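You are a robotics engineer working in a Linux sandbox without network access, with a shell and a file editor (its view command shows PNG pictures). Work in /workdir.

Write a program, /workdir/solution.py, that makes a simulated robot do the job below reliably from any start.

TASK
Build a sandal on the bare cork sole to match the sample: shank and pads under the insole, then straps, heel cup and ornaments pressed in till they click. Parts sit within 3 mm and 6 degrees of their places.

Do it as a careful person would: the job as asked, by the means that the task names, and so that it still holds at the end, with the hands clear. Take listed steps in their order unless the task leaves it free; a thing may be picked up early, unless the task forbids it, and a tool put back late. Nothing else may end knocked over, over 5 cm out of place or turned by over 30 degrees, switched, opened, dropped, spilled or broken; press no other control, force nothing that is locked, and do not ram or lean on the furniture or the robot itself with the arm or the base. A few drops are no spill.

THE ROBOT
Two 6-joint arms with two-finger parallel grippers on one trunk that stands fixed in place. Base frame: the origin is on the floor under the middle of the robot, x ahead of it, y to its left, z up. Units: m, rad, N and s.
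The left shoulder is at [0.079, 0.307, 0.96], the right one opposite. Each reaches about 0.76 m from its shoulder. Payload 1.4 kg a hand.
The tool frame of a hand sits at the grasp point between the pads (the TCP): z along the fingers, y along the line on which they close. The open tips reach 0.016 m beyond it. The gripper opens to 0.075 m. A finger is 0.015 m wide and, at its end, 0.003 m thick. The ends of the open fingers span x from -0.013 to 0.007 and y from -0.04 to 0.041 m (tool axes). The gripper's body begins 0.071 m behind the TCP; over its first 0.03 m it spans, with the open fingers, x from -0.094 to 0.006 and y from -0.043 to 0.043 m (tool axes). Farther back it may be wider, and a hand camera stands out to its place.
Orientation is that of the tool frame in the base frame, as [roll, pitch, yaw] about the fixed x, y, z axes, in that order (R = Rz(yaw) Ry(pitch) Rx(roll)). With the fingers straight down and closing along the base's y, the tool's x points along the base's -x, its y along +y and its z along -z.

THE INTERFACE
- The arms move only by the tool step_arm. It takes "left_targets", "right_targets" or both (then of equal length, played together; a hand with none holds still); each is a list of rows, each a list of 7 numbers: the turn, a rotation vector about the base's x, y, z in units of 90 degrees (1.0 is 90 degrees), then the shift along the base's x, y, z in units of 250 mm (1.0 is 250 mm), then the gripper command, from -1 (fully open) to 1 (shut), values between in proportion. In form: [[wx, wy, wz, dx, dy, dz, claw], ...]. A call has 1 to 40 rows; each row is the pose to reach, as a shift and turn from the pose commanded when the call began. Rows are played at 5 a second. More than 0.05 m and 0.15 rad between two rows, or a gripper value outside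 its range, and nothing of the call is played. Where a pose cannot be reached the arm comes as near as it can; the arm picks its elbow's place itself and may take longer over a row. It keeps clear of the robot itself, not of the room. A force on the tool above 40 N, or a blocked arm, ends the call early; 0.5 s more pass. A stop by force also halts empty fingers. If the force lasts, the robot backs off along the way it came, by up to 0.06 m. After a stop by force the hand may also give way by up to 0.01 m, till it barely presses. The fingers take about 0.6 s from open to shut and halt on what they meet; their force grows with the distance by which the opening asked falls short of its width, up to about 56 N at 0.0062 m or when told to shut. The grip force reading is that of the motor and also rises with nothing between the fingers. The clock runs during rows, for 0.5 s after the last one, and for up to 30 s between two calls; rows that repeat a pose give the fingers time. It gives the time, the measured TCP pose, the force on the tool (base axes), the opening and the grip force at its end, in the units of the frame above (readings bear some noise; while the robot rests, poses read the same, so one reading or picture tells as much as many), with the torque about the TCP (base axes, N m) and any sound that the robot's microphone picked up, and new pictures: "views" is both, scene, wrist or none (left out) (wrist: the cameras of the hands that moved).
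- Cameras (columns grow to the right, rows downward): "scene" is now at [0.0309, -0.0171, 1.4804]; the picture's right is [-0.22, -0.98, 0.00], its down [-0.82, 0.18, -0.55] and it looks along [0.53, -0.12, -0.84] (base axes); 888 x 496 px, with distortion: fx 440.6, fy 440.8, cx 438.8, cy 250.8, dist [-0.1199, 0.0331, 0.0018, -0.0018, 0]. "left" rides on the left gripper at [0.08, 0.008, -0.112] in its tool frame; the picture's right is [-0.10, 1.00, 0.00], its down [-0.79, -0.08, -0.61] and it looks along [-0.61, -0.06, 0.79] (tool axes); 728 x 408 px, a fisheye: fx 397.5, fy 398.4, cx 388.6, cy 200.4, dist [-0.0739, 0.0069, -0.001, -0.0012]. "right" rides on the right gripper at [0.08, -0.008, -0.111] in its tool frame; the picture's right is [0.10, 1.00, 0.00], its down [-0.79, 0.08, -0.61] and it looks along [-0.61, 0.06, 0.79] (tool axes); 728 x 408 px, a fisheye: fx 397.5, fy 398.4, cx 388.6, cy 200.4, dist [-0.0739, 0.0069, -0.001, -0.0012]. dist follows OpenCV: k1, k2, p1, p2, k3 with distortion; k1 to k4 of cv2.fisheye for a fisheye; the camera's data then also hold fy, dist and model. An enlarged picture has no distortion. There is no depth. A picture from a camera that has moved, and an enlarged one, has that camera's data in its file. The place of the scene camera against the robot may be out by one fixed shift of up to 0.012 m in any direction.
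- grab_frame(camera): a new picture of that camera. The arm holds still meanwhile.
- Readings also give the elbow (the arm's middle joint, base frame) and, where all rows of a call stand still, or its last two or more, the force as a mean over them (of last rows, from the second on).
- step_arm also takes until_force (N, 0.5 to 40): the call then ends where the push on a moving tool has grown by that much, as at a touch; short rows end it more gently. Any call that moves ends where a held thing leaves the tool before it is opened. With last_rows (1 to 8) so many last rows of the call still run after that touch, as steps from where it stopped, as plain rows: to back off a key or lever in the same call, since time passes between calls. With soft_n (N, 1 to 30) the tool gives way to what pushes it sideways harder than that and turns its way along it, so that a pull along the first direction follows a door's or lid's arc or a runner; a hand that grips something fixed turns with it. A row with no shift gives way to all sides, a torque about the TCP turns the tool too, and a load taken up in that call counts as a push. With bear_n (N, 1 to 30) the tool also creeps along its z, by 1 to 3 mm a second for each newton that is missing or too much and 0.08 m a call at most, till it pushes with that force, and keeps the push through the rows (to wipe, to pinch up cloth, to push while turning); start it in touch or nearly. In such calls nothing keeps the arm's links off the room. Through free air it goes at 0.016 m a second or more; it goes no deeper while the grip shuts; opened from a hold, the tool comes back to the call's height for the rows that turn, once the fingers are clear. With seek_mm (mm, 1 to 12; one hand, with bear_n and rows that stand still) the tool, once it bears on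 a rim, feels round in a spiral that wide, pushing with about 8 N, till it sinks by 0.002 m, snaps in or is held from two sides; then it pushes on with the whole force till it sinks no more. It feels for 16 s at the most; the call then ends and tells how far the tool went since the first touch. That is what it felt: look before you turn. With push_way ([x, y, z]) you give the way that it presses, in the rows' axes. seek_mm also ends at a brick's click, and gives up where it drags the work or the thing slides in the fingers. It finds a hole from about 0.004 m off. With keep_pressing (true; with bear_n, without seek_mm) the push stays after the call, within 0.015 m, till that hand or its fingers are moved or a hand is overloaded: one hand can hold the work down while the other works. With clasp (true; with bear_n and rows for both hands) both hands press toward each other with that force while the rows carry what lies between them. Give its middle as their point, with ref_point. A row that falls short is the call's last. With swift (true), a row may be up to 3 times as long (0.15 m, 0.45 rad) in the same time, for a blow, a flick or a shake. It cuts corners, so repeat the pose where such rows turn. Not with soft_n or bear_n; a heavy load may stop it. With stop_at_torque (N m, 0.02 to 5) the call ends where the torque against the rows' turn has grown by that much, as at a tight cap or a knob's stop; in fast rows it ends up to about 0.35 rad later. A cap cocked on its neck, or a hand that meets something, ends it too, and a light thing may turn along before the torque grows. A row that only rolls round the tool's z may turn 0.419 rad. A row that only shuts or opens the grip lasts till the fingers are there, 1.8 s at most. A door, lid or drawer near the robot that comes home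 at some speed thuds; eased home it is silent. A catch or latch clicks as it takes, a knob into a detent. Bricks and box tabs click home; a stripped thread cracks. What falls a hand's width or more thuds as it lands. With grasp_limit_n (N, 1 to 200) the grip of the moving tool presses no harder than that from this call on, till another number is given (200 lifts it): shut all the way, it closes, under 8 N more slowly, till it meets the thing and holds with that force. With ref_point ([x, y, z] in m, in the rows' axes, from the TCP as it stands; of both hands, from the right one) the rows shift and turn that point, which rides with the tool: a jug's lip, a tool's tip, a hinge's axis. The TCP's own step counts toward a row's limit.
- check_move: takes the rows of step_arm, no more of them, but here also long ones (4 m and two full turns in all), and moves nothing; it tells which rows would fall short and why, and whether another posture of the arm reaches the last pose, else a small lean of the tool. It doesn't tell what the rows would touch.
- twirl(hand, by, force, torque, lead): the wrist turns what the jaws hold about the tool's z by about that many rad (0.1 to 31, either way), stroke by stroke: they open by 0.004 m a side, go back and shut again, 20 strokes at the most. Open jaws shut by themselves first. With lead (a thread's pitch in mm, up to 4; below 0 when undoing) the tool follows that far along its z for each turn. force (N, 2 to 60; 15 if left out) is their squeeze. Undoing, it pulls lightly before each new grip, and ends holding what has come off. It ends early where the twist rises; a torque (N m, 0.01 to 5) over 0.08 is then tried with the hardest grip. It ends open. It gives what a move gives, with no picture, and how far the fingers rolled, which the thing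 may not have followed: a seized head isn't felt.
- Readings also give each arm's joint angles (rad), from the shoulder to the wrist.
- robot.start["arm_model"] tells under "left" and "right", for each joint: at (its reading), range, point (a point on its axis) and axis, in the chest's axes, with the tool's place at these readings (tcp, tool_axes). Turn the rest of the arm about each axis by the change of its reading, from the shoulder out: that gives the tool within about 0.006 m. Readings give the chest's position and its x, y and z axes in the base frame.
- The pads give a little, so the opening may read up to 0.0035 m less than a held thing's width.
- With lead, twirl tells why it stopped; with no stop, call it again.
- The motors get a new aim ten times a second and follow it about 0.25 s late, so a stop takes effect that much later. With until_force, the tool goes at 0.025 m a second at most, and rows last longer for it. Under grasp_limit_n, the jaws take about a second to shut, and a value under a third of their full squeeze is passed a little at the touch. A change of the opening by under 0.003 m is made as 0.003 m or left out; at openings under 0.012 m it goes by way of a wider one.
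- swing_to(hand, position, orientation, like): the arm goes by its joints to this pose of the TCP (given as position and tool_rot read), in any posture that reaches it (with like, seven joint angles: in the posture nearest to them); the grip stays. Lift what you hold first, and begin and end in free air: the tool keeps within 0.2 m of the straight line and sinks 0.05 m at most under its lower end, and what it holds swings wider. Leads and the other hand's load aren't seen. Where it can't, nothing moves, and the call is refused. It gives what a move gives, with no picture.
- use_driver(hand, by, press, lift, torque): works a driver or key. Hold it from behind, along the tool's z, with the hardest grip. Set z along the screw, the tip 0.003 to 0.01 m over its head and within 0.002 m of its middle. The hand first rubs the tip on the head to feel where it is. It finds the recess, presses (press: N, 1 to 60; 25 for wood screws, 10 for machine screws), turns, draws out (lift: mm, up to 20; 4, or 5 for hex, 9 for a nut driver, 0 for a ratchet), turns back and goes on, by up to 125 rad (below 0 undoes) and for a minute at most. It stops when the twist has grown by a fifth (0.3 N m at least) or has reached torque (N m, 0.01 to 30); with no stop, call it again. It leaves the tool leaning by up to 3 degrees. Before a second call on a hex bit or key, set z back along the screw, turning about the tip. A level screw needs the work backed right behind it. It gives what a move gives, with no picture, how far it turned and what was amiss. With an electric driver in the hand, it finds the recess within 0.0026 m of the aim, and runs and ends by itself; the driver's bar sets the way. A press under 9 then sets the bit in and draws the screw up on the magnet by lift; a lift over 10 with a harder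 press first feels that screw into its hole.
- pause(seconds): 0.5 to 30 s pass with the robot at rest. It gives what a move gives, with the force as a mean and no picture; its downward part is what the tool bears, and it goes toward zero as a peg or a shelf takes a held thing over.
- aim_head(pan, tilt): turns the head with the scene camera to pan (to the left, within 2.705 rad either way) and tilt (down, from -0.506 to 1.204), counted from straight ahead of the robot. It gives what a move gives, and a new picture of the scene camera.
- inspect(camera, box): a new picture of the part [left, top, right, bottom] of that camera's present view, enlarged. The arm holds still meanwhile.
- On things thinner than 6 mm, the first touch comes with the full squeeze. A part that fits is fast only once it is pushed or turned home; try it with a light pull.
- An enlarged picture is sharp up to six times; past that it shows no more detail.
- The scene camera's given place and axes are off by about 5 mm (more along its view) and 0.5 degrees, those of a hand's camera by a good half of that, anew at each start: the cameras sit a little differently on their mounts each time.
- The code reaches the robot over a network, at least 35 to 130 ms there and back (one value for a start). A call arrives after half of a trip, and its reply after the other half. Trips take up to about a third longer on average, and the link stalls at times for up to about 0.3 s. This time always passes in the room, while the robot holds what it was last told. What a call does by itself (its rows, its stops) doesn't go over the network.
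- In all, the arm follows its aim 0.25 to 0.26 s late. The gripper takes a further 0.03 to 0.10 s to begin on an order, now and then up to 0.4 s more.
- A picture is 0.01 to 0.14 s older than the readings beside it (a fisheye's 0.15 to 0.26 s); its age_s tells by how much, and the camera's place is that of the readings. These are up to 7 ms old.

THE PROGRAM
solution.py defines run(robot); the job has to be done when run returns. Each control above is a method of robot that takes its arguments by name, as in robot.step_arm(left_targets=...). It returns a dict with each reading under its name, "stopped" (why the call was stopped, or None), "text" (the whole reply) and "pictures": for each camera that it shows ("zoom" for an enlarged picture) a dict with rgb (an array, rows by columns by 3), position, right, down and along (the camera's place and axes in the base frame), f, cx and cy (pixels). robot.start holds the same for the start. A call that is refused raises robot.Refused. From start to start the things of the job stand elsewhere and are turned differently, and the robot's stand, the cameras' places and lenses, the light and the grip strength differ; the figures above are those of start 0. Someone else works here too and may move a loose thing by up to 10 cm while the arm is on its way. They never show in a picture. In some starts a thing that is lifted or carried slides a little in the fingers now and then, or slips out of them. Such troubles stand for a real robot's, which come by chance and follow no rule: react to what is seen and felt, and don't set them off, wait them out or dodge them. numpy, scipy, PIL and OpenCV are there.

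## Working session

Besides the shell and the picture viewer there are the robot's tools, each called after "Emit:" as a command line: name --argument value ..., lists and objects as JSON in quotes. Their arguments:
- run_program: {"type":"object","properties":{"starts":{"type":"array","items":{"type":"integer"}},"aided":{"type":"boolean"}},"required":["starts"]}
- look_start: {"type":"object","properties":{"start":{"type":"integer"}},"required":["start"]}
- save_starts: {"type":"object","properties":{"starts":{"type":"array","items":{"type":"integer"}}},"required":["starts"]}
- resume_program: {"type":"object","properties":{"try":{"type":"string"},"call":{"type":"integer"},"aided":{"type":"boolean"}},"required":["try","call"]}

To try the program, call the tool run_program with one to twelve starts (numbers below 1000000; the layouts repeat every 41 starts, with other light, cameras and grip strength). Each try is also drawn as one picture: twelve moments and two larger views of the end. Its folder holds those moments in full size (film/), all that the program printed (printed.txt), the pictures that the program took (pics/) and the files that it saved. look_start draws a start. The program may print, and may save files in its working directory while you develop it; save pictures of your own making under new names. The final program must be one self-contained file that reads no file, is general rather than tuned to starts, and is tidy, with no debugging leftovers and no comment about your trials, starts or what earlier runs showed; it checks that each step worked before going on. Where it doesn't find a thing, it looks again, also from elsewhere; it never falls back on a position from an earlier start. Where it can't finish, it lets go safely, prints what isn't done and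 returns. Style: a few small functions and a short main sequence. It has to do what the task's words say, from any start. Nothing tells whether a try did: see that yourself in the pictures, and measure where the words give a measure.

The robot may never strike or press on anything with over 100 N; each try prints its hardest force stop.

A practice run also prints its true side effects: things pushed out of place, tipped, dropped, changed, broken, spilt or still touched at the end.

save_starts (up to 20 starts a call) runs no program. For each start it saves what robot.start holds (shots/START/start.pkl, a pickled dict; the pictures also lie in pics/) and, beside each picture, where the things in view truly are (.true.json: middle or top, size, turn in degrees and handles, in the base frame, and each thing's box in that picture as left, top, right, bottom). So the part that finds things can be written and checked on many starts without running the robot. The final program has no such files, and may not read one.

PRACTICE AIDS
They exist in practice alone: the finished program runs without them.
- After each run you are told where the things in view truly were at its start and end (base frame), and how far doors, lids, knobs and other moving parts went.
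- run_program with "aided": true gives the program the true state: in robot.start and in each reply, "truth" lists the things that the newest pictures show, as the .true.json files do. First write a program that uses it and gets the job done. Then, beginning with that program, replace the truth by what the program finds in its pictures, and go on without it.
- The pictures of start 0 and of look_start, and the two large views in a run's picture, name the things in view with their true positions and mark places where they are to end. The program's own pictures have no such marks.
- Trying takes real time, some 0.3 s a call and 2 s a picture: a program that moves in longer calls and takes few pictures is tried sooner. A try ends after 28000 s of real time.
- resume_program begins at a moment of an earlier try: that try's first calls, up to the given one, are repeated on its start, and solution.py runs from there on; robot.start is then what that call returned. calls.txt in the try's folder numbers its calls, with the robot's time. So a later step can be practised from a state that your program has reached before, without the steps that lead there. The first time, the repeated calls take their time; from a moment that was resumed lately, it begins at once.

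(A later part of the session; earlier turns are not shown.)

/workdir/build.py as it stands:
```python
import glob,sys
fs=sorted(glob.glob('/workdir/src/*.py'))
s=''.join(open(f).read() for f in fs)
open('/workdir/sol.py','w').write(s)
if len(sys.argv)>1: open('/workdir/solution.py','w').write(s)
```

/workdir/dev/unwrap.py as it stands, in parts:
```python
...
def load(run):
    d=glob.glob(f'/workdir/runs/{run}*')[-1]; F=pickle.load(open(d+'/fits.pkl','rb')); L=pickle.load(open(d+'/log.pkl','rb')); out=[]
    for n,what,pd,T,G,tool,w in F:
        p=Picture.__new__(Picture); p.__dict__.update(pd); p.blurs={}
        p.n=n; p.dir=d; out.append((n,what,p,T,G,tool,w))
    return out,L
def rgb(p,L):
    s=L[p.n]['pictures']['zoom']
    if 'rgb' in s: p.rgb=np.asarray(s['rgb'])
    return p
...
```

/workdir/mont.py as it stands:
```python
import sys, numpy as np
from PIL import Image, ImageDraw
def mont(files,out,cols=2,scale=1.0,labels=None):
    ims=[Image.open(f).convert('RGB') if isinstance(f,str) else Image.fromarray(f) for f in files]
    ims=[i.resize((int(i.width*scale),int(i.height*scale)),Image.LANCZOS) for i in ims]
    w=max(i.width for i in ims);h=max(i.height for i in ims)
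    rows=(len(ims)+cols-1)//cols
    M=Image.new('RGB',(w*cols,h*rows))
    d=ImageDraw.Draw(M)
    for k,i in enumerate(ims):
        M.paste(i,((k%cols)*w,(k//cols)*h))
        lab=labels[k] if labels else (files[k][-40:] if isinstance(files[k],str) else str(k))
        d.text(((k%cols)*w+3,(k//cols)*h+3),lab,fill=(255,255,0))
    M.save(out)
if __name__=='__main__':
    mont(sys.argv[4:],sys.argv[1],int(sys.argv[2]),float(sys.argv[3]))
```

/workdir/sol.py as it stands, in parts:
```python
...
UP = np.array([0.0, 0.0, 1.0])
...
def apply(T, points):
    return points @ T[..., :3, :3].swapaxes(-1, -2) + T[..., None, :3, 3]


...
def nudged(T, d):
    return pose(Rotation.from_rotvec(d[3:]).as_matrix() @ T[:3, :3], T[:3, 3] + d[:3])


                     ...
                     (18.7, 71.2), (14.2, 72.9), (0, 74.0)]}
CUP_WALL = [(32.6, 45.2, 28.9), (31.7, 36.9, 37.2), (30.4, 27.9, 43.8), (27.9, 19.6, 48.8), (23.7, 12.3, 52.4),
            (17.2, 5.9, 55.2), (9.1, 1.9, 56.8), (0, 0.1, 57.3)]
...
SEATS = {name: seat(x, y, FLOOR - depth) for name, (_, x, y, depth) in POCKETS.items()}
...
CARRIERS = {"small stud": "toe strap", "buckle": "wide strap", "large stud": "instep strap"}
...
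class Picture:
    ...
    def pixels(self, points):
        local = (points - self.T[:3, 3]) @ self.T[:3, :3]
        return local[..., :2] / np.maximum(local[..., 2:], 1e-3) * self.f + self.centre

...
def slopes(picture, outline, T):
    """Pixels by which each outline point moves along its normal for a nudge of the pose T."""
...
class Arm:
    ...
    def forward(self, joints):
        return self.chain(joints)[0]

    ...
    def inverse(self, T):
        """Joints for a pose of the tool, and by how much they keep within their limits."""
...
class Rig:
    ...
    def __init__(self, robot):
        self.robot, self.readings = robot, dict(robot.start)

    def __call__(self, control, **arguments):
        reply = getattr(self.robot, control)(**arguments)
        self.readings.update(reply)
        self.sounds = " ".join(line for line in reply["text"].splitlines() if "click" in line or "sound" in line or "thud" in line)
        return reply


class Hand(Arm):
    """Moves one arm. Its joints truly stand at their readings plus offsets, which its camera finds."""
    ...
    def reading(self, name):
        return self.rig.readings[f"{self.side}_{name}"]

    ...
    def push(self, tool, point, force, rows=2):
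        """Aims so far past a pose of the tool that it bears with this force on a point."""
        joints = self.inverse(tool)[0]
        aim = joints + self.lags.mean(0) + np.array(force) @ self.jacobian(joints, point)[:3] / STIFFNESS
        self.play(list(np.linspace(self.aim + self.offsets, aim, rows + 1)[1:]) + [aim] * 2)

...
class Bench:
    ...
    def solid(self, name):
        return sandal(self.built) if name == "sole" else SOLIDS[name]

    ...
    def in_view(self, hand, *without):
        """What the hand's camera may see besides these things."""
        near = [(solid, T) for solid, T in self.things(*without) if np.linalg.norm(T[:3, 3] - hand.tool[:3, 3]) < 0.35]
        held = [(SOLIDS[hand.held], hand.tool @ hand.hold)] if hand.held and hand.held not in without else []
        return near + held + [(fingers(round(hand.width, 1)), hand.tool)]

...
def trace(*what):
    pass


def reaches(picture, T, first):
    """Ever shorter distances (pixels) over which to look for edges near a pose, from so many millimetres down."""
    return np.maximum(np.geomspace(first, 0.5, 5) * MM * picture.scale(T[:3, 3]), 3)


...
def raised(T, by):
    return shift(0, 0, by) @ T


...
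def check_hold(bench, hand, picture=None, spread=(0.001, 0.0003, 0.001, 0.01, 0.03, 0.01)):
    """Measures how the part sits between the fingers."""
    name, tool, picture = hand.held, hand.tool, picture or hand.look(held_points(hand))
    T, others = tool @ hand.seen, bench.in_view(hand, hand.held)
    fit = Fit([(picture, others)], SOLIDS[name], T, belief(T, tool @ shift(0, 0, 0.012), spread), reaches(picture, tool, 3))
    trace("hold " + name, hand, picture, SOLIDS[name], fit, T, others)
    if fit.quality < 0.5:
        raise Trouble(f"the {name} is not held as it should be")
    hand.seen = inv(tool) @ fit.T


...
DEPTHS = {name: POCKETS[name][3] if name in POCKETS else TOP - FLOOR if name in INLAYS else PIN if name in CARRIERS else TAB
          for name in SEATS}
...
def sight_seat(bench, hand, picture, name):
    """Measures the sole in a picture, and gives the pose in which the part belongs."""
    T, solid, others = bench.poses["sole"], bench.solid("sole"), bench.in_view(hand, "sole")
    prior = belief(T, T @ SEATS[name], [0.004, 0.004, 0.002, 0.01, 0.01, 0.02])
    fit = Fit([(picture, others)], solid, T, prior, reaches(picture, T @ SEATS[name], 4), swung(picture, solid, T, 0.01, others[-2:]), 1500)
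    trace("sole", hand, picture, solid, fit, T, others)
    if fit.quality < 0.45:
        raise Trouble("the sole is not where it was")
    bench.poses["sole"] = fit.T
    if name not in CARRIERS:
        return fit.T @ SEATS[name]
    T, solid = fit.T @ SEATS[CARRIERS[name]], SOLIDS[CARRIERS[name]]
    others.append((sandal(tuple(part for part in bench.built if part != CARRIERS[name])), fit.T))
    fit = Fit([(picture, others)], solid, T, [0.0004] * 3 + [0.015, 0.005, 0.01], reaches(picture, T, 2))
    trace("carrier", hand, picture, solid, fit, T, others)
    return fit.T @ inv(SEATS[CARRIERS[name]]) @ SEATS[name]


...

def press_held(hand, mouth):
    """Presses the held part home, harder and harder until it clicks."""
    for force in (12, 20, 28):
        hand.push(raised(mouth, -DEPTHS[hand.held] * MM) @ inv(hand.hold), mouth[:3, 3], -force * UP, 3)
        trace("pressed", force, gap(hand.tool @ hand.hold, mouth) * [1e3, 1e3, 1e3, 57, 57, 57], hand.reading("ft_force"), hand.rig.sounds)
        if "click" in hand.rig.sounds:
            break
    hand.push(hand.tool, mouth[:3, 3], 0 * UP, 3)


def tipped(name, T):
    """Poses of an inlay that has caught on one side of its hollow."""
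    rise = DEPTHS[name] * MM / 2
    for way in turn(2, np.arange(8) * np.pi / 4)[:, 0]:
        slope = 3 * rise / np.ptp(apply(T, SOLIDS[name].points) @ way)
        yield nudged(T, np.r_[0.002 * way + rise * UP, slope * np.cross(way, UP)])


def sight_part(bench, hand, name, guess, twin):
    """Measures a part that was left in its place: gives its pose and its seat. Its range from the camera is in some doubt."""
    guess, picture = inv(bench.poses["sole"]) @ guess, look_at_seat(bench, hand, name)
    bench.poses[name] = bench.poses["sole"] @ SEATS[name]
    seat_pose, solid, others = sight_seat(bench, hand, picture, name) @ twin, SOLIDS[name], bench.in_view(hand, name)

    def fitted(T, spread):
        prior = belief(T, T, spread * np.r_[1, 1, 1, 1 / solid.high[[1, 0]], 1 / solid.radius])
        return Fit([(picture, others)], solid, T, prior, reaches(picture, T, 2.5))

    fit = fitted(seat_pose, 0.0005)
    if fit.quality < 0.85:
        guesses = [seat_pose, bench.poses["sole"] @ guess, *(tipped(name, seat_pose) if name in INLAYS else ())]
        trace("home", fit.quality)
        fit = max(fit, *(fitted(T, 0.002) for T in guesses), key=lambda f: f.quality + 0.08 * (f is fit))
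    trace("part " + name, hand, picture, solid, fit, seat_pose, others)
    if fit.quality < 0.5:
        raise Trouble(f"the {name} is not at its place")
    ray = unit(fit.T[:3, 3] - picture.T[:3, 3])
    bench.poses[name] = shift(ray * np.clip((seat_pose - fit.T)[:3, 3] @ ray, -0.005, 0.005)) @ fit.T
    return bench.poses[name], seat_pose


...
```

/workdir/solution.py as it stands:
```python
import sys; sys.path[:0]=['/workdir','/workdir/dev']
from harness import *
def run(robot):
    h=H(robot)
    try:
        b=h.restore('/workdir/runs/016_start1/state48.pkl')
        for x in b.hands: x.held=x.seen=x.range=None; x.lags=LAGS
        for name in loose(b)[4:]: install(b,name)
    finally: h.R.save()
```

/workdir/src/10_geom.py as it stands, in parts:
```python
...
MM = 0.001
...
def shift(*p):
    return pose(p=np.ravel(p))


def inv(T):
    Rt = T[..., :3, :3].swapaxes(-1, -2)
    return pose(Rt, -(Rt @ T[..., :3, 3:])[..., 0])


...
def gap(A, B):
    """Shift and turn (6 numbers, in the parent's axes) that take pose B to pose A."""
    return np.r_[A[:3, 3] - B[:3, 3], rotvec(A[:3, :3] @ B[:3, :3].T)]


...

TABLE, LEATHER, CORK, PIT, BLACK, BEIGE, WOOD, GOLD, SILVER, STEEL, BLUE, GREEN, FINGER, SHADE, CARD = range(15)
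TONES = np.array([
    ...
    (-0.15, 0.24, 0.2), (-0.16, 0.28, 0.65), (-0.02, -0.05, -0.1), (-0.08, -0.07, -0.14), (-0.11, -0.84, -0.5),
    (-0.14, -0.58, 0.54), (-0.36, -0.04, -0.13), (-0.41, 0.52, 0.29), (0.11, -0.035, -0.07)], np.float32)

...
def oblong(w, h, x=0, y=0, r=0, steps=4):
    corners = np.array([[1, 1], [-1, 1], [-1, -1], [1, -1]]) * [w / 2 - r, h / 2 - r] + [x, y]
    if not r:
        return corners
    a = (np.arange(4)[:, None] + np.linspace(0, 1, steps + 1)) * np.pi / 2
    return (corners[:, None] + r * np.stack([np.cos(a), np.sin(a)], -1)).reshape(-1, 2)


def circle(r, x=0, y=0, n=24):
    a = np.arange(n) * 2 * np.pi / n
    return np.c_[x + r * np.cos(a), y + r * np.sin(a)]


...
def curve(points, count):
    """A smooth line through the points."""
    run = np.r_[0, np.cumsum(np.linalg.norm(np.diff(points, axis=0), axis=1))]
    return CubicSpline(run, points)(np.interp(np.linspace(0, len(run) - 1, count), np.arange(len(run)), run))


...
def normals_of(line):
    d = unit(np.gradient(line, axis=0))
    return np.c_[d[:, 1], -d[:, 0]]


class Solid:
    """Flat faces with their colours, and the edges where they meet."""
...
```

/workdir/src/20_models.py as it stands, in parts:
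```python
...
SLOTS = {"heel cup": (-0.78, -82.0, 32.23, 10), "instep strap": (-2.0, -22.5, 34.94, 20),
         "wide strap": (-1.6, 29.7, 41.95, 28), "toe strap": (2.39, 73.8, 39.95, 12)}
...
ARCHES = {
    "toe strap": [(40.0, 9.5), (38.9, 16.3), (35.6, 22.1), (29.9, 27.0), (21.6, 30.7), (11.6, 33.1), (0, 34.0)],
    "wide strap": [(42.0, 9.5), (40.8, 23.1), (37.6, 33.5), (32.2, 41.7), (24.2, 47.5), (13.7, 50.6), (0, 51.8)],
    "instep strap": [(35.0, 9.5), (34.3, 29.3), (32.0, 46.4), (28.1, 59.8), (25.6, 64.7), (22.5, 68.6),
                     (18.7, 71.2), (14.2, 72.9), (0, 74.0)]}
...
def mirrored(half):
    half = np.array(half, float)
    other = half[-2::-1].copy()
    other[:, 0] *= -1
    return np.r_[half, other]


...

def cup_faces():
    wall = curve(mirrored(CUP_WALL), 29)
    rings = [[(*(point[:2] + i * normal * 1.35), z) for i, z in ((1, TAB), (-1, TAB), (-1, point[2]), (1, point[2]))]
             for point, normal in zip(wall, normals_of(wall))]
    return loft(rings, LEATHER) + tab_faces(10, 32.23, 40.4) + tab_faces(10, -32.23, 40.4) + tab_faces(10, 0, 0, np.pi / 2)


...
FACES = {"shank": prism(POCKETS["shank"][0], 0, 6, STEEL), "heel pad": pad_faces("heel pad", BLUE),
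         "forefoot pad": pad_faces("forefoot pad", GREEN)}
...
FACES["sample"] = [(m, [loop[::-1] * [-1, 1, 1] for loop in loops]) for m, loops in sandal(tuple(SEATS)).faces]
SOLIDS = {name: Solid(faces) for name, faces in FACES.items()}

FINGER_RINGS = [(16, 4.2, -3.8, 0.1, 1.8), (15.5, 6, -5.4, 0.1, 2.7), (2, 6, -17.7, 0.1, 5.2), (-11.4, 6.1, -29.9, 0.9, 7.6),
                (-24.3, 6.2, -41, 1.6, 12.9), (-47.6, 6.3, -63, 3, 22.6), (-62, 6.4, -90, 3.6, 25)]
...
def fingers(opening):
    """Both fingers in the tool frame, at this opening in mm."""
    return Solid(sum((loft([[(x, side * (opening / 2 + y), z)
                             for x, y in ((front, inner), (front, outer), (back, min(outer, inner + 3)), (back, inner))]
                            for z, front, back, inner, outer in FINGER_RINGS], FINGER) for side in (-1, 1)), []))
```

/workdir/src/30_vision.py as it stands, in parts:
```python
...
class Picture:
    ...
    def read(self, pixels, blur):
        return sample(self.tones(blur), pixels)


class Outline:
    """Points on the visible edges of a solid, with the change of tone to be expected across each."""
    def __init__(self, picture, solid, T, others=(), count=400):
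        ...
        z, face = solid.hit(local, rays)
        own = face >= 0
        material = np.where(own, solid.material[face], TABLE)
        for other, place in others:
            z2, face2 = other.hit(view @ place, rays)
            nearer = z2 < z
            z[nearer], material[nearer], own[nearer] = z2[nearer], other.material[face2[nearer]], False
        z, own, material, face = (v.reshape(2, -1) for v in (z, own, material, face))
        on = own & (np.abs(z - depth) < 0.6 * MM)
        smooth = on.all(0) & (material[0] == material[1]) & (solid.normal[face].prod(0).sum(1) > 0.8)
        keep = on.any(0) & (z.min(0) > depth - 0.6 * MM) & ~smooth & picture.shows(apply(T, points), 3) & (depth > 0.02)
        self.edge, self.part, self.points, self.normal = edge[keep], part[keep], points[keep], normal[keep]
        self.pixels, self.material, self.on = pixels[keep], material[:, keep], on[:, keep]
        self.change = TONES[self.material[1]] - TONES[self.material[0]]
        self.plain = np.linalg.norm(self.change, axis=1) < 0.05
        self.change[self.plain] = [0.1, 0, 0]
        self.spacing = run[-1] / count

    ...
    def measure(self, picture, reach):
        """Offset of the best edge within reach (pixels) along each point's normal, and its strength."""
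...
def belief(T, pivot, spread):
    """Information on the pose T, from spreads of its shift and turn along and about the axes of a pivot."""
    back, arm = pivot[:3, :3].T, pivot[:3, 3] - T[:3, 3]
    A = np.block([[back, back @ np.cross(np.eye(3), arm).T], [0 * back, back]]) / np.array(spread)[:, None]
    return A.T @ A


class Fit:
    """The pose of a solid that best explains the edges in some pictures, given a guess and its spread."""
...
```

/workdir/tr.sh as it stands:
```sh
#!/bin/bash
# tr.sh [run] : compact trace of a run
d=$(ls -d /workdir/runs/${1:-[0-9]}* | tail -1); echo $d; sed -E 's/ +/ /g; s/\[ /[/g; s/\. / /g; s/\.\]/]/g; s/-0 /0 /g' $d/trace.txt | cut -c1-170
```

```bash
cd /workdir; python3 - <<'E'
import re
def sub(f,a,b):
    s=open(f).read(); assert a in s,(f,a); open(f,'w').write(s.replace(a,b))
sub('src/30_vision.py','''        on = own & (np.abs(z - depth) < 0.6 * MM)
''','''        on = own & ((np.abs(z - depth) < 0.6 * MM) | (face[..., None] == solid.sides[edge]).any(-1))
''')
sub('src/30_vision.py','''keep = on.any(0) & (z.min(0) > depth - 0.6 * MM) & ~smooth''','''keep = on.any(0) & (on | (z > depth - 0.6 * MM)).all(0) & ~smooth''')
sub('src/20_models.py' if 0 else 'src/10_geom.py','SHADE, CARD = range(15)','SHADE, CARD, THREAD = range(16)')
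sub('src/10_geom.py','(0.11, -0.035, -0.07)], np.float32)','(0.11, -0.035, -0.07), (0.05, 0.03, 0)], np.float32)')
sub('src/20_models.py','''def cup_faces():''','''def stitch_faces(name):
    line = curve(mirrored(ARCHES[name]), 400)
    line += STITCH[0] * normals_of(line)
    run = np.r_[0, np.cumsum(np.linalg.norm(np.diff(line, axis=0), axis=1))]
    count = int((run[-1] - 3) / 4.4)
    centres = run[-1] / 2 + STITCH[1] * (np.arange(count) - (count - 1) / 2)
    ends = np.stack([np.interp(centres[:, None] + oblong(2.3, 0)[:, 0], run, v) for v in line.T], -1)
    return [(THREAD, [np.c_[x, side * (SLOTS[name][3] / 2 + STITCH[2]) - oblong(0, 0.7)[:, 1], z]])
            for x, z in ends.swapaxes(1, 2) for side in (-1, 1)]


STITCH = [1.7, 4.43, 0.8]


def cup_faces():''')
sub('src/20_models.py','''SOLIDS = {name: Solid(faces) for name, faces in FACES.items()}
''','''SOLIDS = {name: Solid(faces) for name, faces in FACES.items()}
CLOSE_UP = {**SOLIDS, **{name: Solid(FACES[name] + stitch_faces(name)) for name in ARCHES}}
''')
E
python3 build.py; cat > dev/st.py <<'E'
from unwrap import *
np.set_printoptions(precision=2,suppress=True,linewidth=200)
U=np.array([1e3]*3+[57.3]*3)
F,L=load('037')
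def draw(p,solid,T,others,fn):
    o=Outline(p,solid,T,others,1500); im=p.rgb.copy(); off,pw=o.measure(p,3)
    for x,u,b in zip(o.pixels,off,pw): cv2.circle(im,tuple((x*16).astype(int)),10,(0,255,0) if abs(u)<1.5 and b>.3 else (255,0,255),-1,cv2.LINE_AA,4)
    cv2.imwrite(fn,im[...,::-1])
if __name__=='__main__':
  print([len(stitch_faces(k))//2 for k in ARCHES], CLOSE_UP['toe strap'].normal[-24])
  first={}
  for n,what,p,T,G,tool,w in F:
    if 'hold' in what and (25<=n<=115 or n>=161):
        name=what[5:]; rgb(p,L); others=[(fingers(round(w,1)),tool)]
        h=first.setdefault(name,inv(tool)@G); T0=tool@h
        S=[x for x in F if x[0]==n and x[1]=='sole']
        if S: others.append((SOLIDS['sole'],S[0][3]))
        fit=Fit([(p,others)],CLOSE_UP[name],T0,belief(T0,tool@shift(0,0,.012),(.002,.001,.002,.04,.04,.04)),reaches(p,tool,1.5),count=900)
        print(n,name,f'{fit.quality:.2f}',gap(inv(T0)@fit.T,np.eye(4))*U, gap(inv(T0)@T,np.eye(4))*U)
        if n in(25,161,179): draw(p,CLOSE_UP[name],fit.T,others,f'/workdir/v/s{n}.png')
E
python3 dev/st.py | awk 'NR<4||NR%3==0'; python3 mont.py v/m.png 3 0.8 v/s25.png v/s161.png v/s179.png
```

```text
[24, 31, 39] [-0.03  0.    1.  ]
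25 toe strap 0.94 [ 0.4   0.85  0.28  1.41 -0.71  0.29] [ 0.32  0.82  0.39  1.4  -0.45  0.26]
27 toe strap 0.91 [ 0.25  0.83  0.41  1.35 -0.62  0.3 ] [ 0.01  0.76  0.69  1.32 -0.04  0.23]
37 toe strap 0.88 [-0.71  0.84  0.46  1.44  1.03  0.2 ] [-1.15  0.68  0.97  1.22  1.65  0.13]
43 toe strap 0.86 [-0.53  0.76  0.44  1.2   0.85  0.16] [-0.75  0.43  1.4   1.    0.44 -0.19]
53 toe strap 0.83 [-0.99  0.79  0.57  1.32  1.3   0.19] [-0.88  0.38  1.61  1.    0.36 -0.28]
63 toe strap 0.85 [-0.62  0.87  0.37  1.44  1.07  0.25] [-0.87  0.34  1.53  0.93  0.45 -0.33]
69 toe strap 0.85 [-0.57  0.84  0.38  1.38  0.96  0.23] [-0.84  0.31  1.45  0.92  0.47 -0.35]
79 toe strap 0.86 [-1.21  0.71  0.74  1.15  1.45  0.16] [-1.41  0.23  1.02  0.77  1.88 -0.39]
85 toe strap 0.84 [-1.11  0.71  0.62  1.15  1.45  0.17] [-0.94  0.2   1.44  0.77  0.68 -0.43]
95 toe strap 0.88 [-1.37  0.71  0.73  1.15  1.7   0.13] [-1.12  0.35  1.48  0.88  0.95 -0.28]
105 toe strap 0.88 [-1.13  0.71  0.57  1.18  1.62  0.11] [-1.44  0.46  1.16  0.93  1.82 -0.11]
115 toe strap 0.87 [-1.78  0.61  0.81  1.04  2.4   0.05] [-1.53  0.38  1.65  0.9   1.54 -0.23]
165 wide strap 0.66 [ 0.16 -0.67 -0.01 -0.87  0.26 -0.06] [-1.13 -0.99  1.22 -0.79  2.52 -0.28]
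175 wide strap 0.63 [-0.91 -0.71  0.02 -0.89  1.48 -0.11] [-2.25 -1.1   1.44 -0.86  3.66 -0.37]
185 wide strap 0.68 [-0.96 -0.69  0.11 -0.89  1.51 -0.07] [-2.27 -1.21  1.43 -1.    3.63 -0.45]
199 wide strap 0.67 [-2.42 -0.63  0.34 -0.83  3.07 -0.04] [-3.35 -1.13  1.43 -1.01  4.6  -0.42]
205 wide strap 0.66 [-2.49 -0.65  0.21 -0.84  3.27 -0.08] [-3.77 -1.03  1.77 -0.8   5.21 -0.3 ]
215 wide strap 0.69 [-2.58 -0.62  0.31 -0.81  3.32 -0.05] [-3.43 -1.05  1.42 -0.9   4.74 -0.4 ]
225 wide strap 0.65 [-3.36 -0.67  0.38 -0.84  4.19 -0.1 ] [-4.3  -0.99  1.71 -0.8   5.74 -0.31]
235 wide strap 0.65 [-6.24 -0.66  1.14 -0.75  7.2  -0.09] [-6.84 -0.97  2.11 -0.77  8.43 -0.35]
245 wide strap 0.65 [-6.14 -0.81  1.68 -0.75  6.73 -0.29] [-6.93 -1.03  2.11 -0.88  8.47 -0.37]
255 wide strap 0.68 [-6.27 -0.71  1.61 -0.71  6.93 -0.18] [-7.07 -1.06  2.17 -0.89  8.6  -0.43]
265 wide strap 0.63 [-6.55 -0.57  1.14 -0.75  7.63  0.03] [-7.26 -0.96  2.41 -0.78  8.77 -0.29]
275 wide strap 0.65 [-6.98 -0.73  2.06 -0.68  7.41 -0.2 ] [-7.82 -1.01  2.24 -0.9   9.52 -0.36]
281 wide strap 0.63 [-6.97 -0.75  2.01 -0.67  7.43 -0.24] [-7.85 -0.97  2.15 -0.89  9.65 -0.32]
```

View /workdir/v/m.png

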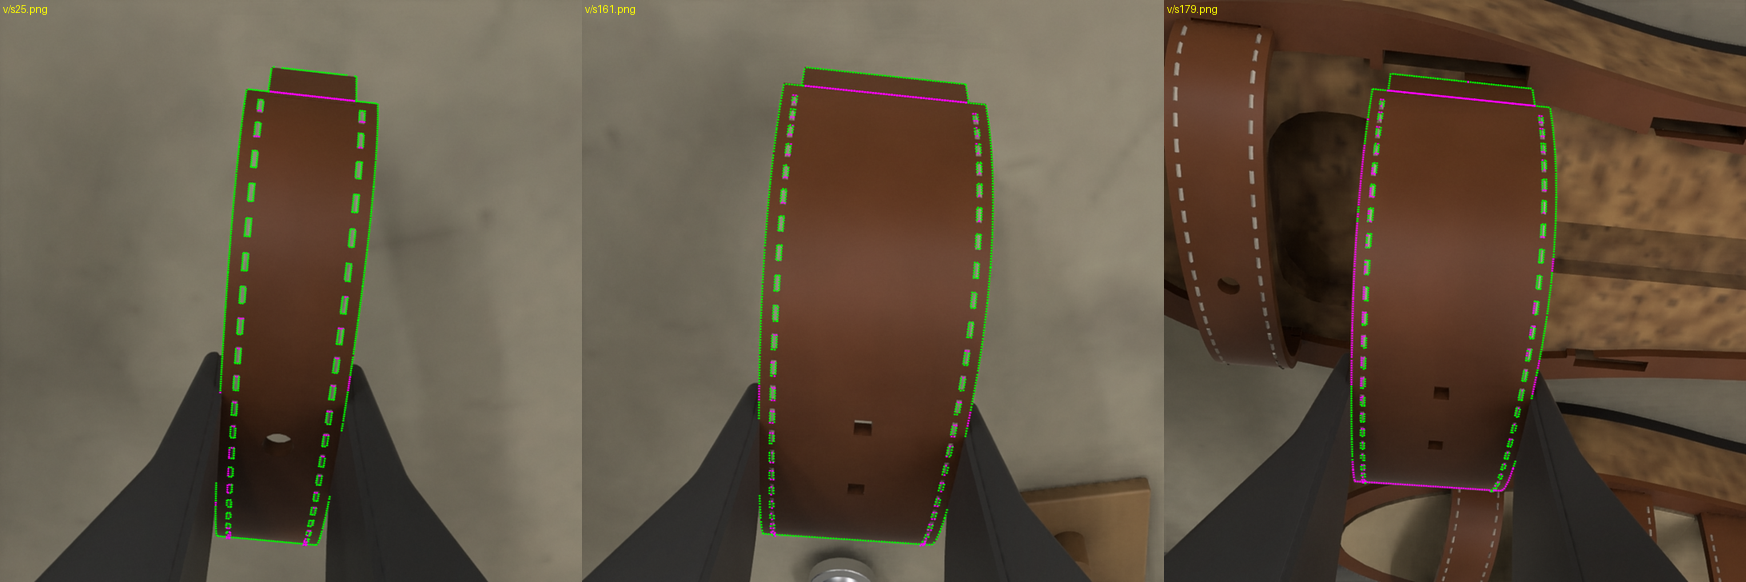

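```bash
cd /workdir; cat > dev/st2.py <<'E'
from st import *
import sol
def go(name,ns):
  V=[(rgb(p,L),T,[(fingers(round(w,1)),tool)],n) for n,what,p,T,G,tool,w in F if n in ns and what.endswith(name)]
  def model(x):
    line=curve(mirrored(ARCHES[name]),400); line+=x[0]*normals_of(line)
    run=np.r_[0,np.cumsum(np.linalg.norm(np.diff(line,axis=0),axis=1))]; count=int((run[-1]-3)/4.4)
    c=run[-1]/2+x[1]*(np.arange(count)-(count-1)/2)
    ends=np.stack([np.interp(c[:,None]+oblong(x[3],0)[:,0],run,v) for v in line.T],-1)
    return Solid(FACES[name]+[(THREAD,[np.c_[a,side*(SLOTS[name][3]/2+x[2])-oblong(0,x[4])[:,1],z]]) for a,z in ends.swapaxes(1,2) for side in(-1,1)])
  x=np.array([1.7,4.43,.8,2.3,.7]); Ts=[v[1] for v in V]
  for it in range(5):
    s=model(x); A=[];B=[];W=[];Q=[]
    ds=[model(x+.01*np.eye(5)[k]) for k in range(5)]
    for i,(p,T,o,n) in enumerate(V):
      f=Fit([(p,o)],s,Ts[i],[.002]*3+[.03]*3,(6,4,3,3),count=1200); Ts[i]=f.T; Q.append(f.quality)
      O=Outline(p,s,f.T,o,2500); off,pw=O.measure(p,3); J=np.zeros((len(off),5+6*len(V)))
      for k,d in enumerate(ds):
        e=np.concatenate([np.stack([l,np.roll(l,-1,0)],1) for _,ls in d.faces for l in ls])[s.first]*MM
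        P=e[O.edge,0]+O.part[:,None]*(e[O.edge,1]-e[O.edge,0]); J[:,k]=((p.pixels(apply(f.T,P))-O.pixels)*O.normal).sum(1)/.01
      J[:,5+6*i:11+6*i]=slopes(p,O,f.T); A.append(J);B.append(off);W.append(np.clip(pw/.6,0,1)**2*~O.plain/(1+off**2)**2)
    A,B,W=map(np.concatenate,(A,B,W)); d=np.linalg.solve(A.T@(W[:,None]*A)+np.eye(A.shape[1])*1e-3,A.T@(W*B)); x=x+d[:5]
    print(name,x.round(3),np.array(Q),np.sqrt(np.average(B**2,weights=W)).round(2))
  for T,v in zip(Ts,V): print(v[3],gap(inv(v[1])@T,np.eye(4))*U)
go('toe strap',(5,11,21,25,31)); go('wide strap',(133,142,146,157,161,179))
E
python3 dev/st2.py
```

```text
toe strap [1.49 4.44 0.8  2.44 0.86] [0.95 0.53 0.93 0.9  0.77] 0.45
toe strap [1.46 4.43 0.81 2.48 0.89] [0.96 0.81 0.95 0.91 0.81] 0.3
toe strap [1.44 4.43 0.81 2.5  0.9 ] [0.96 0.8  0.96 0.93 0.81] 0.28
toe strap [1.44 4.43 0.81 2.5  0.89] [0.96 0.76 0.96 0.93 0.78] 0.28
toe strap [1.44 4.43 0.8  2.5  0.88] [0.95 0.73 0.96 0.93 0.75] 0.29
5 [-0.03 -0.02 -0.06  0.    0.47 -0.08]
11 [ 0.68 -1.28  3.27 -0.5   0.95 -0.12]
21 [-0.17  0.   -0.07  0.01  0.43 -0.01]
25 [ 0.14  0.02 -0.09  0.03 -0.16  0.02]
31 [ 0.46  0.1  -0.56  0.1  -0.81  0.05]
wide strap [1.62 4.4  0.81 2.37 0.82] [0.7  0.79 0.75 0.82 0.85 0.48] 0.46
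wide strap [1.54 4.38 0.81 2.43 0.89] [0.73 0.89 0.82 0.84 0.89 0.65] 0.42
wide strap [1.48 4.37 0.82 2.48 0.91] [0.73 0.93 0.86 0.88 0.91 0.68] 0.36
wide strap [1.45 4.36 0.82 2.51 0.91] [0.75 0.93 0.88 0.89 0.89 0.68] 0.34
wide strap [1.43 4.36 0.82 2.52 0.91] [0.76 0.94 0.89 0.89 0.86 0.66] 0.33
133 [ 0.2   0.19 -0.01  0.11 -0.64  0.09]
142 [-0.01 -0.16 -0.11 -0.14  0.21  0.02]
146 [-0.05 -0.11 -0.11 -0.09  0.06 -0.02]
157 [-0.15 -0.   -0.13  0.01  0.32 -0.01]
161 [ 0.37 -0.05  0.07 -0.04 -1.19 -0.06]
179 [ 1.51  0.62 -0.93  0.28 -2.78  0.41]
```

```bash
cd /workdir; python3 - <<'E'
def sub(f,a,b):
    s=open(f).read(); assert a in s,(f,a); open(f,'w').write(s.replace(a,b))
s=open('src/20_models.py').read()
a=s.index('def stitch_faces'); b=s.index('def cup_faces')
s=s[:a]+'''def stitch_faces(name):
    (count, pitch), line = STITCHES[name], curve(mirrored(ARCHES[name]), 400)
    line += 1.55 * normals_of(line)
    run = np.r_[0, np.cumsum(np.linalg.norm(np.diff(line, axis=0), axis=1))]
    along, across = oblong(2.5, 0.9).T
    at = run[-1] / 2 + pitch * (np.arange(count)[:, None] - (count - 1) / 2) + along
    return [(THREAD, [np.c_[x, side * (SLOTS[name][3] / 2 + 0.8) - across, z]])
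            for x, z in zip(*(np.interp(at, run, v) for v in line.T)) for side in (-1, 1)]


'''+s[b:]
s=s.replace('CUP_WALL = ','STITCHES = {"toe strap": (24, 4.44), "wide strap": (31, 4.37), "instep strap": (39, 4.4)}\nCUP_WALL = ',1)
open('src/20_models.py','w').write(s)
E
python3 build.py; ./tr.sh 037 | grep -E "aim" | cut -c1-80 | sed -n '1,24p'; cat > dev/js.py <<'E'
import sys,pickle,glob; sys.path[:0]=['/workdir','/workdir/dev']
from sol import *
np.set_printoptions(precision=1,suppress=True,linewidth=200)
d=glob.glob('/workdir/runs/'+sys.argv[1]+'*')[-1]; L=pickle.load(open(d+'/log.pkl','rb')); a,b=int(sys.argv[2]),int(sys.argv[3]); side=sys.argv[4]
st=pickle.load(open(sys.argv[5],'rb')); hd=st['hands'][side=='right']
class R: readings=dict(L[0])
h=Hand.__new__(Hand); h.__dict__.update({k:v for k,v in hd.items() if k!='hold'}); h.rig=R; h.offsets=np.zeros(6); cmd=h.forward(h.aim)
for e in L[1:b+1]:
    if side+'_targets' not in e['args']: continue
    u0=h.joints; R.readings.update(e); rows=np.array(e['args'][side+'_targets'])
    aims=h.inverse(np.array([nudged(cmd,np.r_[r[3:6]*.25,r[:3]*np.pi/2]) for r in rows]))[0]; cmd=h.forward(aims[-1])
    if e['n']>=a and len(rows)<=5 and len(rows)>2: print(e['n'],len(rows),'peak',(aims[-2]-u0)*1e3,'last',(aims[-1]-u0)*1e3,'moved',(h.joints-u0)*1e3)
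E
python3 dev/js.py 037 27 115 right runs/016_start1/state48.pkl
```

```text
[27] aim [1.8 -4 -13 -0.2 -0.4 0 ] miss 7.0 tilt 1.3 TRUE [-0.6 4.2 12.3] yaw 0.
[29] aim [-0.6 -2 -4.7 -0.1 0.4 -0.2] miss 1.8 tilt 0.5 TRUE [1.4 2.2 3.3] yaw 0
[31] aim [-1.6 -0.5 -4.8 0.3 0.3 0 ] miss 0.5 tilt 0.6 TRUE [2.4 1.2 3.3] yaw 0.
[37] aim [1.1 0.5 -2.8 0.6 -1.5 -0.1] miss 2.4 tilt 1.5 TRUE [0.4 0.2 1.3] yaw 0
[39] aim [-3.1 -1.1 -4.4 -0.2 0.4 0.3] miss 1.6 tilt 0.4 TRUE [2.4 1.2 3.3] yaw 
[41] aim [-0.2 -1.2 -4.4 -0.3 0.2 -0.4] miss 1.9 tilt 0.1 TRUE [1.4 1.2 3.3] yaw
[43] aim [-3.9 -1.3 -5.1 -0.2 2.1 0.3] miss 2.2 tilt 1.1 TRUE [4.4 2.2 3.3] yaw 
[45] aim [-1.5 -0.4 -4.7 0.1 0.4 0.2] miss 0.7 tilt 0.3 TRUE [2.4 1.2 3.3] yaw 0
[51] aim [-2.9 0.2 -5.5 0.2 1.8 0.1] miss 1.4 tilt 1.0 TRUE [3.4 0.2 3.3] yaw 0.
[53] aim [-2 -2.3 -5.7 -0.5 1.7 -0.1] miss 1.4 tilt 1.1 TRUE [2.4 3.2 4.3] yaw 0
[55] aim [-0.7 -0.7 -5 0 0.2 0 ] miss 1.3 tilt 0.3 TRUE [1.4 1.2 4.3] yaw 0.0 ti
[57] aim [-2.7 -1.3 -5.6 -0.2 1.7 0 ] miss 0.6 tilt 0.9 TRUE [3.4 2.2 4.3] yaw 0
[63] aim [-3.6 -0.3 -6.6 0.1 2.1 0.1] miss 1.3 tilt 1.1 TRUE [2.4 0.2 4.3] yaw 0
[65] aim [-2.3 -0.1 -6.5 0.1 1.8 0 ] miss 1.0 tilt 1.0 TRUE [2.4 1.2 5.3] yaw 0.
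[67] aim [-3.7 -1.7 -6.6 -0.3 2 0 ] miss 1.3 tilt 1.0 TRUE [4.4 2.2 5.3] yaw 0.0
[69] aim [-3.5 -0.9 -6.6 -0.1 2.1 0.4] miss 1.2 tilt 1.0 TRUE [4.4 1.2 5.3] yaw 
[71] aim [-1.6 -1.6 -6.7 -0.3 1.7 -0.2] miss 1.2 tilt 1.1 TRUE [2.4 2.2 5.3] yaw
[73] aim [-1.9 -1.9 -6.8 -0.3 1.7 0 ] miss 1.1 tilt 1.0 TRUE [2.4 2.2 5.3] yaw 0
[79] aim [-0.5 -3.1 -5.7 -0.1 0.2 -0.1] miss 2.9 tilt 0.8 TRUE [1.4 4.2 4.3] yaw
[81] aim [-2.7 -0.4 -6.2 0.6 1.9 -0.1] miss 0.7 tilt 1.3 TRUE [3.4 1.2 4.3] yaw 
[83] aim [-1.8 -1 -5.2 -0.3 -0.7 0 ] miss 0.3 tilt 1.3 TRUE [2.4 1.2 4.3] yaw 0.
[85] aim [-2.8 -0.4 -4 0 2.1 0.2] miss 1.3 tilt 1.3 TRUE [2.4 0.2 2.3] yaw 0.0 t
[87] aim [-0.6 -0.3 -3.8 0 1 -0.2] miss 1.1 tilt 0.8 TRUE [1.4 1.2 2.3] yaw 1.0 
[89] aim [-1 -0.5 -3.7 0 0.6 0.1] miss 0.5 tilt 0.3 TRUE [2.4 1.2 2.3] yaw 0.0 t
28 5 peak [-14.1  19.7  33.1 -54.  -14.4 -15.3] last [ -6.3   3.2  25.9 -46.7  -4.7  -8.9] moved [ -4.9   3.1  29.3 -45.   -3.3  -7.3]
30 4 peak [ -0.4   0.9  -5.2  -9.2 -18.7   6.1] last [-0.4  0.9 -5.2 -0.6 -8.7 -0.3] moved [  0.2  -0.    0.   -1.7 -10.6   2.7]
33 4 peak [ -4.   24.1  31.  -21.9   8.5  -4. ] last [ -4.   24.1  31.  -21.9   8.5  -4. ] moved [ -3.4   1.4   4.1 -10.3   2.4  -3.9]
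35 3 peak [-0.4  0.9 -5.2  1.2  0.6 -2.3] last [-0.4  0.9 -5.2  1.2  0.6 -2.3] moved [ 0.7 -1.7 -0.7  2.  -0.2  0.1]
38 5 peak [  3.2 -52.3  55.1 -67.2  -7.9   7.7] last [  0.3 -35.   47.4 -59.6  -0.1   0.8] moved [ -0.5 -31.1  50.7 -58.9  -1.4   3.6]
40 4 peak [  0.1  -2.8  -4.1  10.9  12.6 -13.8] last [ 0.1 -2.8 -4.1  3.4  3.2 -7.4] moved [ -0.4  -0.6   0.1   5.3   7.  -10.6]
42 4 peak [  0.1  -2.8  -4.1 -12.8 -16.4  13. ] last [ 0.1 -2.8 -4.1 -5.5 -8.   7.5] moved [ -0.   -0.5  -0.6 -10.2  -5.    6.9]
44 4 peak [ 0.1 -2.8 -4.1 14.5  9.1 -9.3] last [ 0.1 -2.8 -4.1  8.5  0.3 -3.9] moved [ 1.7 -0.6  0.1  8.2 -2.4 -0.8]
47 4 peak [ -2.   27.4  20.3 -10.8   5.8  -4.8] last [ -2.   27.4  20.3 -10.8   5.8  -4.8] moved [-2.9  2.9  0.6 -3.4  5.  -4.7]
49 3 peak [ 0.1 -2.8 -4.1  1.   0.3 -1.2] last [ 0.1 -2.8 -4.1  1.   0.3 -1.2] moved [ 0.4 -2.4 -2.7  8.6 -1.7  0.3]
52 4 peak [ 0.5 -3.  -3.2  7.6 16.8  0.1] last [ 0.5 -3.  -3.2  2.7  7.3  0.8] moved [-1.6  0.2  0.1 -0.1 12.1 -0.1]
54 4 peak [  0.5  -3.   -3.2   8.9 -16.7  -1.4] last [ 0.5 -3.  -3.2  3.3 -8.3  0.6] moved [ 1.1  0.3 -0.1  4.9 -5.4  0.3]
56 4 peak [  0.5  -3.   -3.2  -8.8 -12.6  -1. ] last [ 0.5 -3.  -3.2 -3.9 -4.   0.6] moved [ 0.  -0.5  0.4 -6.5 -1.1 -0.6]
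59 4 peak [-5.2 40.3 -0.8 14.7  7.6 -2.4] last [-5.2 40.3 -0.8 14.7  7.6 -2.4] moved [ -3.1  10.9 -13.7  12.5   3.2  -0.1]
61 3 peak [ 0.5 -3.  -3.2  1.5 -2.7  0.8] last [ 0.5 -3.  -3.2  1.5 -2.7  0.8] moved [ 0.1 -2.3 -1.1  2.8 -1.   0. ]
64 4 peak [ 1.1 -1.7 -4.2  7.7 13.1 -1.4] last [ 1.1 -1.7 -4.2  3.1  5.4  0.6] moved [ 0.4 -0.  -0.4  2.8  2.3 -1.2]
66 4 peak [ 1.1 -1.7 -4.2 -6.  13.4  8.3] last [ 1.1 -1.7 -4.2 -1.6  5.   1.9] moved [ 1.  -0.5 -0.5 -6.6  3.9  1.7]
68 4 peak [ 1.1 -1.7 -4.2 11.1 -3.9  5.6] last [ 1.1 -1.7 -4.2  7.5  0.7  1.3] moved [ 1.4 -0.5  0.   2.4 -4.2  4.9]
70 4 peak [  1.1  -1.7  -4.2  10.5  14.4 -13.3] last [ 1.1 -1.7 -4.2  6.4  6.3 -6.8] moved [ 0.6 -0.2  0.7  2.5  7.1 -8.2]
72 4 peak [  1.1  -1.7  -4.2  -2.6 -11.3   8.4] last [ 1.1 -1.7 -4.2  1.4 -3.8  2.3] moved [ 0.1  0.2  0.  -0.1 -0.2  2.7]
75 4 peak [ -5.5  46.6 -10.7  21.2   6.6  -3.1] last [ -5.5  46.6 -10.7  21.2   6.6  -3.1] moved [ -4.4  20.2 -10.1  10.9  -0.1  -1.5]
77 3 peak [ 1.1 -1.7 -4.2  2.7 -1.4 -0. ] last [ 1.1 -1.7 -4.2  2.7 -1.4 -0. ] moved [ 1.3 -0.7 -0.4 -0.2 -1.1  0.4]
80 4 peak [ -0.3  -3.2  -2.9  -6.3 -22.2   0.6] last [ -0.3  -3.2  -2.9  -1.2 -13.6  -0.1] moved [  0.3  -0.1  -0.4  -0.3 -15.1   0.5]
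82 5 peak [-17.5  31.2 -33.8  26.8  31.8  -9.6] last [ -9.3  13.3 -25.3  21.3  23.6  -3.7] moved [ -9.1  12.4 -20.6  20.   21.7  -2.2]
84 5 peak [ 12.1 -40.4  44.7 -44.  -17.9   7.8] last [  4.  -21.7  35.9 -38.3  -9.4   1.6] moved [  4.1 -19.1  42.4 -45.2 -11.9   2. ]
86 4 peak [-0.2 -1.9 -5.2 11.8 13.9 -9. ] last [-0.2 -1.9 -5.2  7.4  5.7 -2.7] moved [-0.7  0.2 -0.5  8.4  3.7 -3.3]
88 4 peak [-0.2 -1.9 -5.2 -5.3 -3.5  9.1] last [-0.2 -1.9 -5.2 -1.8  1.3  3. ] moved [ 0.1 -0.5 -0.5 -3.3  0.2  3.6]
91 4 peak [-1.  32.7 11.2 -0.5  5.8 -2.1] last [-1.  32.7 11.2 -0.5  5.8 -2.1] moved [ 0.4  3.6 -1.5  0.5 -0.3 -0. ]
93 3 peak [-0.2 -1.9 -5.2  1.4  1.7 -0.3] last [-0.2 -1.9 -5.2  1.4  1.7 -0.3] moved [ 0.3 -3.3 -2.1  7.5  0.1  0.2]
97 4 peak [-3.5 43.3 -7.2 19.8  8.  -1.8] last [-3.5 43.3 -7.2 19.8  8.  -1.8] moved [ -1.2   8.  -10.    9.3   0.6  -0.2]
99 3 peak [-0.1 -4.  -1.5 -0.2  1.7 -0.1] last [-0.1 -4.  -1.5 -0.2  1.7 -0.1] moved [ 0.4 -2.3 -1.6  1.4 -0.7  0.1]
102 5 peak [-11.7  40.5 -46.8  38.1  17.7  -6. ] last [ -3.3  21.7 -37.5  34.    9.4  -0.9] moved [ -2.4  23.3 -35.   31.4   7.1  -2.2]
104 4 peak [-0.2 -1.5 -2.6  8.6 -7.4  4.5] last [-0.2 -1.5 -2.6  4.   1.   1.1] moved [-0.1  0.1  0.   5.9 -0.2  4.1]
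106 4 peak [-0.2 -1.5 -2.6 -7.4 -9.3 -5.6] last [-0.2 -1.5 -2.6 -3.5 -0.7 -1.3] moved [ 1.  -0.   0.2 -3.7 -4.7  0.3]
108 4 peak [-0.2 -1.5 -2.6  0.7 15.4 -9.4] last [-0.2 -1.5 -2.6  0.1  7.3 -3.8] moved [-0.3  0.9 -1.4  5.   3.8 -1.6]
111 4 peak [  3.1  10.5  52.3 -33.3  -8.4   5.4] last [  3.1  10.5  52.3 -33.3  -8.4   5.4] moved [  2.6 -12.   26.  -26.   -2.6   1.5]
113 3 peak [-0.2 -1.5 -2.6 -0.3  3.2 -1.5] last [-0.2 -1.5 -2.6 -0.3  3.2 -1.5] moved [-1.  -2.2 -1.1  1.8  1.4  0.2]
```

```bash
cd /workdir; cat > ed.py <<'E'
def sub(f,a,b,n=1):
    import glob
    f=glob.glob(f'/workdir/src/{f}*')[0]
    s=open(f).read(); assert a in s,(f,a); open(f,'w').write(s.replace(a,b) if n==0 else s.replace(a,b,n))
def between(f,a,b,new):
    import glob
    f=glob.glob(f'/workdir/src/{f}*')[0]
    s=open(f).read(); i=s.index(a); j=s.index(b,i+1) if b else len(s); open(f,'w').write(s[:i]+new+s[j:])
E
python3 - <<'E'
from ed import *
sub('50','''        self.sounds = " ".join(line for line in reply["text"].splitlines() if "click" in line or "sound" in line or "thud" in line)
''','''        self.snaps += "snap" in reply.get("heard", "")
''')
sub('50','self.robot, self.readings = robot, dict(robot.start)','self.robot, self.readings, self.snaps = robot, dict(robot.start), 0')
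sub('80','''    fit = Fit([(picture, others)], SOLIDS[name], T, belief(T, tool @ shift(0, 0, 0.012), spread), reaches(picture, tool, 3))
    trace("hold " + name, hand, picture, SOLIDS[name], fit, T, others)''','''    fit = Fit([(picture, others)], CLOSE_UP[name], T, belief(T, tool @ shift(0, 0, 0.012), spread), reaches(picture, tool, 2.5), count=800)
    trace("hold " + name, hand, picture, CLOSE_UP[name], fit, T, others)''')
sub('85','T, solid = fit.T @ SEATS[CARRIERS[name]], SOLIDS[CARRIERS[name]]','T, solid = fit.T @ SEATS[CARRIERS[name]], CLOSE_UP[CARRIERS[name]]')
sub('85','@ twin, SOLIDS[name], bench.in_view(hand, name)','@ twin, CLOSE_UP[name], bench.in_view(hand, name)')
between('85','def press_held','def tipped','''def press_held(hand, mouth):
    """Presses the held part home, harder and harder until it clicks."""
    before = hand.rig.snaps
    for force in (12, 20, 26, 31, 35):
        hand.push(raised(mouth, -DEPTHS[hand.held] * MM) @ inv(hand.hold), mouth[:3, 3], -force * UP, 3)
        trace("pressed", force, gap(hand.tool @ hand.hold, mouth) * [1e3, 1e3, 1e3, 57, 57, 57], hand.reading("ft_force"), hand.rig.snaps)
        if hand.rig.snaps > before:
            break
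    hand.push(raised(mouth, -DEPTHS[hand.held] * MM) @ inv(hand.hold), mouth[:3, 3], 0 * UP, 3)
    return hand.rig.snaps > before


''')
E
python3 build.py
```

```text
(no output)
```

Emit:
resume_program --try "016_start1" --call 48 --aided true

```text
start 1: the program crashed; ended at 130 s after 9 calls; force stops 0; side effects: sd toe is still touched; picture: runs/038_start1/film.png
truly, at the start (base frame, m): cork sole middle [0.469, -0.041, 0.757], turned -180.0 degrees; shoe shank middle [0.551, 0.269, 0.755], turned 153.0 degrees; heel pad middle [0.648, 0.252, 0.744], turned 70.0 degrees; forefoot pad middle [0.463, 0.159, 0.744], turned -9.0 degrees; leather insole middle [0.344, 0.203, 0.756], turned 174.0 degrees; heel cup middle [0.467, -0.251, 0.763], turned 175.0 degrees; toe strap middle [0.341, -0.083, 0.749], turned 13.0 degrees; wide strap middle [0.309, -0.253, 0.757], turned -78.0 degrees; instep strap middle [0.621, -0.466, 0.753], turned -133.0 degrees; small dome stud middle [0.367, -0.228, 0.747], turned -10.0 degrees; sandal buckle middle [0.601, -0.367, 0.762], turned 178.0 degrees; large dome stud middle [0.514, -0.439, 0.747], turned -109.0 degrees; insole rest middle [0.344, 0.204, 0.747], turned -96.0 degrees; vacuum flask middle [0.4, -0.82, 1.086], turned 0.0 degrees; ornament stand middle [0.564, -0.366, 0.749], turned -92.0 degrees; shank block middle [0.551, 0.269, 0.746], turned -117.0 degrees
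truly, at the end (base frame, m): cork sole middle [0.469, -0.041, 0.757], turned -180.0 degrees; shoe shank middle [0.551, 0.269, 0.755], turned 153.0 degrees; heel pad middle [0.648, 0.252, 0.744], turned 70.0 degrees; forefoot pad middle [0.463, 0.159, 0.744], turned -9.0 degrees; leather insole middle [0.344, 0.203, 0.756], turned 174.0 degrees; heel cup middle [0.467, -0.251, 0.763], turned 175.0 degrees; toe strap middle [0.34, -0.081, 0.772], turned 12.0 degrees; wide strap middle [0.309, -0.253, 0.757], turned -78.0 degrees; small dome stud middle [0.367, -0.228, 0.747], turned -10.0 degrees; insole rest middle [0.344, 0.204, 0.747], turned -96.0 degrees; finished sandal middle [0.614, 0.021, 0.795], turned 174.0 degrees; sample sign middle [0.64, -0.255, 0.765], turned -90.0 degrees; ornament stand middle [0.564, -0.366, 0.749], turned -92.0 degrees; shank block middle [0.551, 0.269, 0.746], turned -117.0 degrees
Traceback (most recent call last):
  File "solution.py", line 8, in run
    for name in loose(b)[4:]: install(b,name)
                              ~~~~~~~^^^^^^^^
  File "/workdir/sol.py", line 1669, in install
    hand, grasp = pick(bench, name, plan)
                  ~~~~^^^^^^^^^^^^^^^^^^^
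  File "/workdir/sol.py", line 1437, in pick
    check_hold(bench, hand, spread=(0.001, 0.0005, 0.001, 0.04, 0.04, 0.04))
    ~~~~~~~~~~^^^^^^^^^^^^^^^^^^^^^^^^^^^^^^^^^^^^^^^^^^^^^^^^^^^^^^^^^^^^^^
  File "/workdir/sol.py", line 1418, in check_hold
    raise Trouble(f"the {name} is not held as it should be")
sol.Trouble: the toe strap is not held as it should be
```

```bash
cd /workdir; ./tr.sh; python3 mont.py v/m.png 3 0.7 runs/038_start1/f*toe*.jpg
```

```text
/workdir/runs/038_start1
[3] toe strap r q 0.99 n 378 [-3.2 7.4 -1.2 0.2 -0.3 -3 ]
[3] sole r q 0.89 n 193 [-1.3 3.2 -1 0.2 0.1 0.1]
[5] toe strap r q 0.96 n 375 [-3.6 -1.5 2.7 0 0.8 0.8]
[6] at grasp [-1.5 1.2 0.8 3.4 2.5 -3.4]
[7] gripped toe strap 5.199999999999999 6.707528546805619 30.6
[9] hold toe strap r q 0.37 n 613 [-0.4 0 -1 0.1 2.1 0.1]
```

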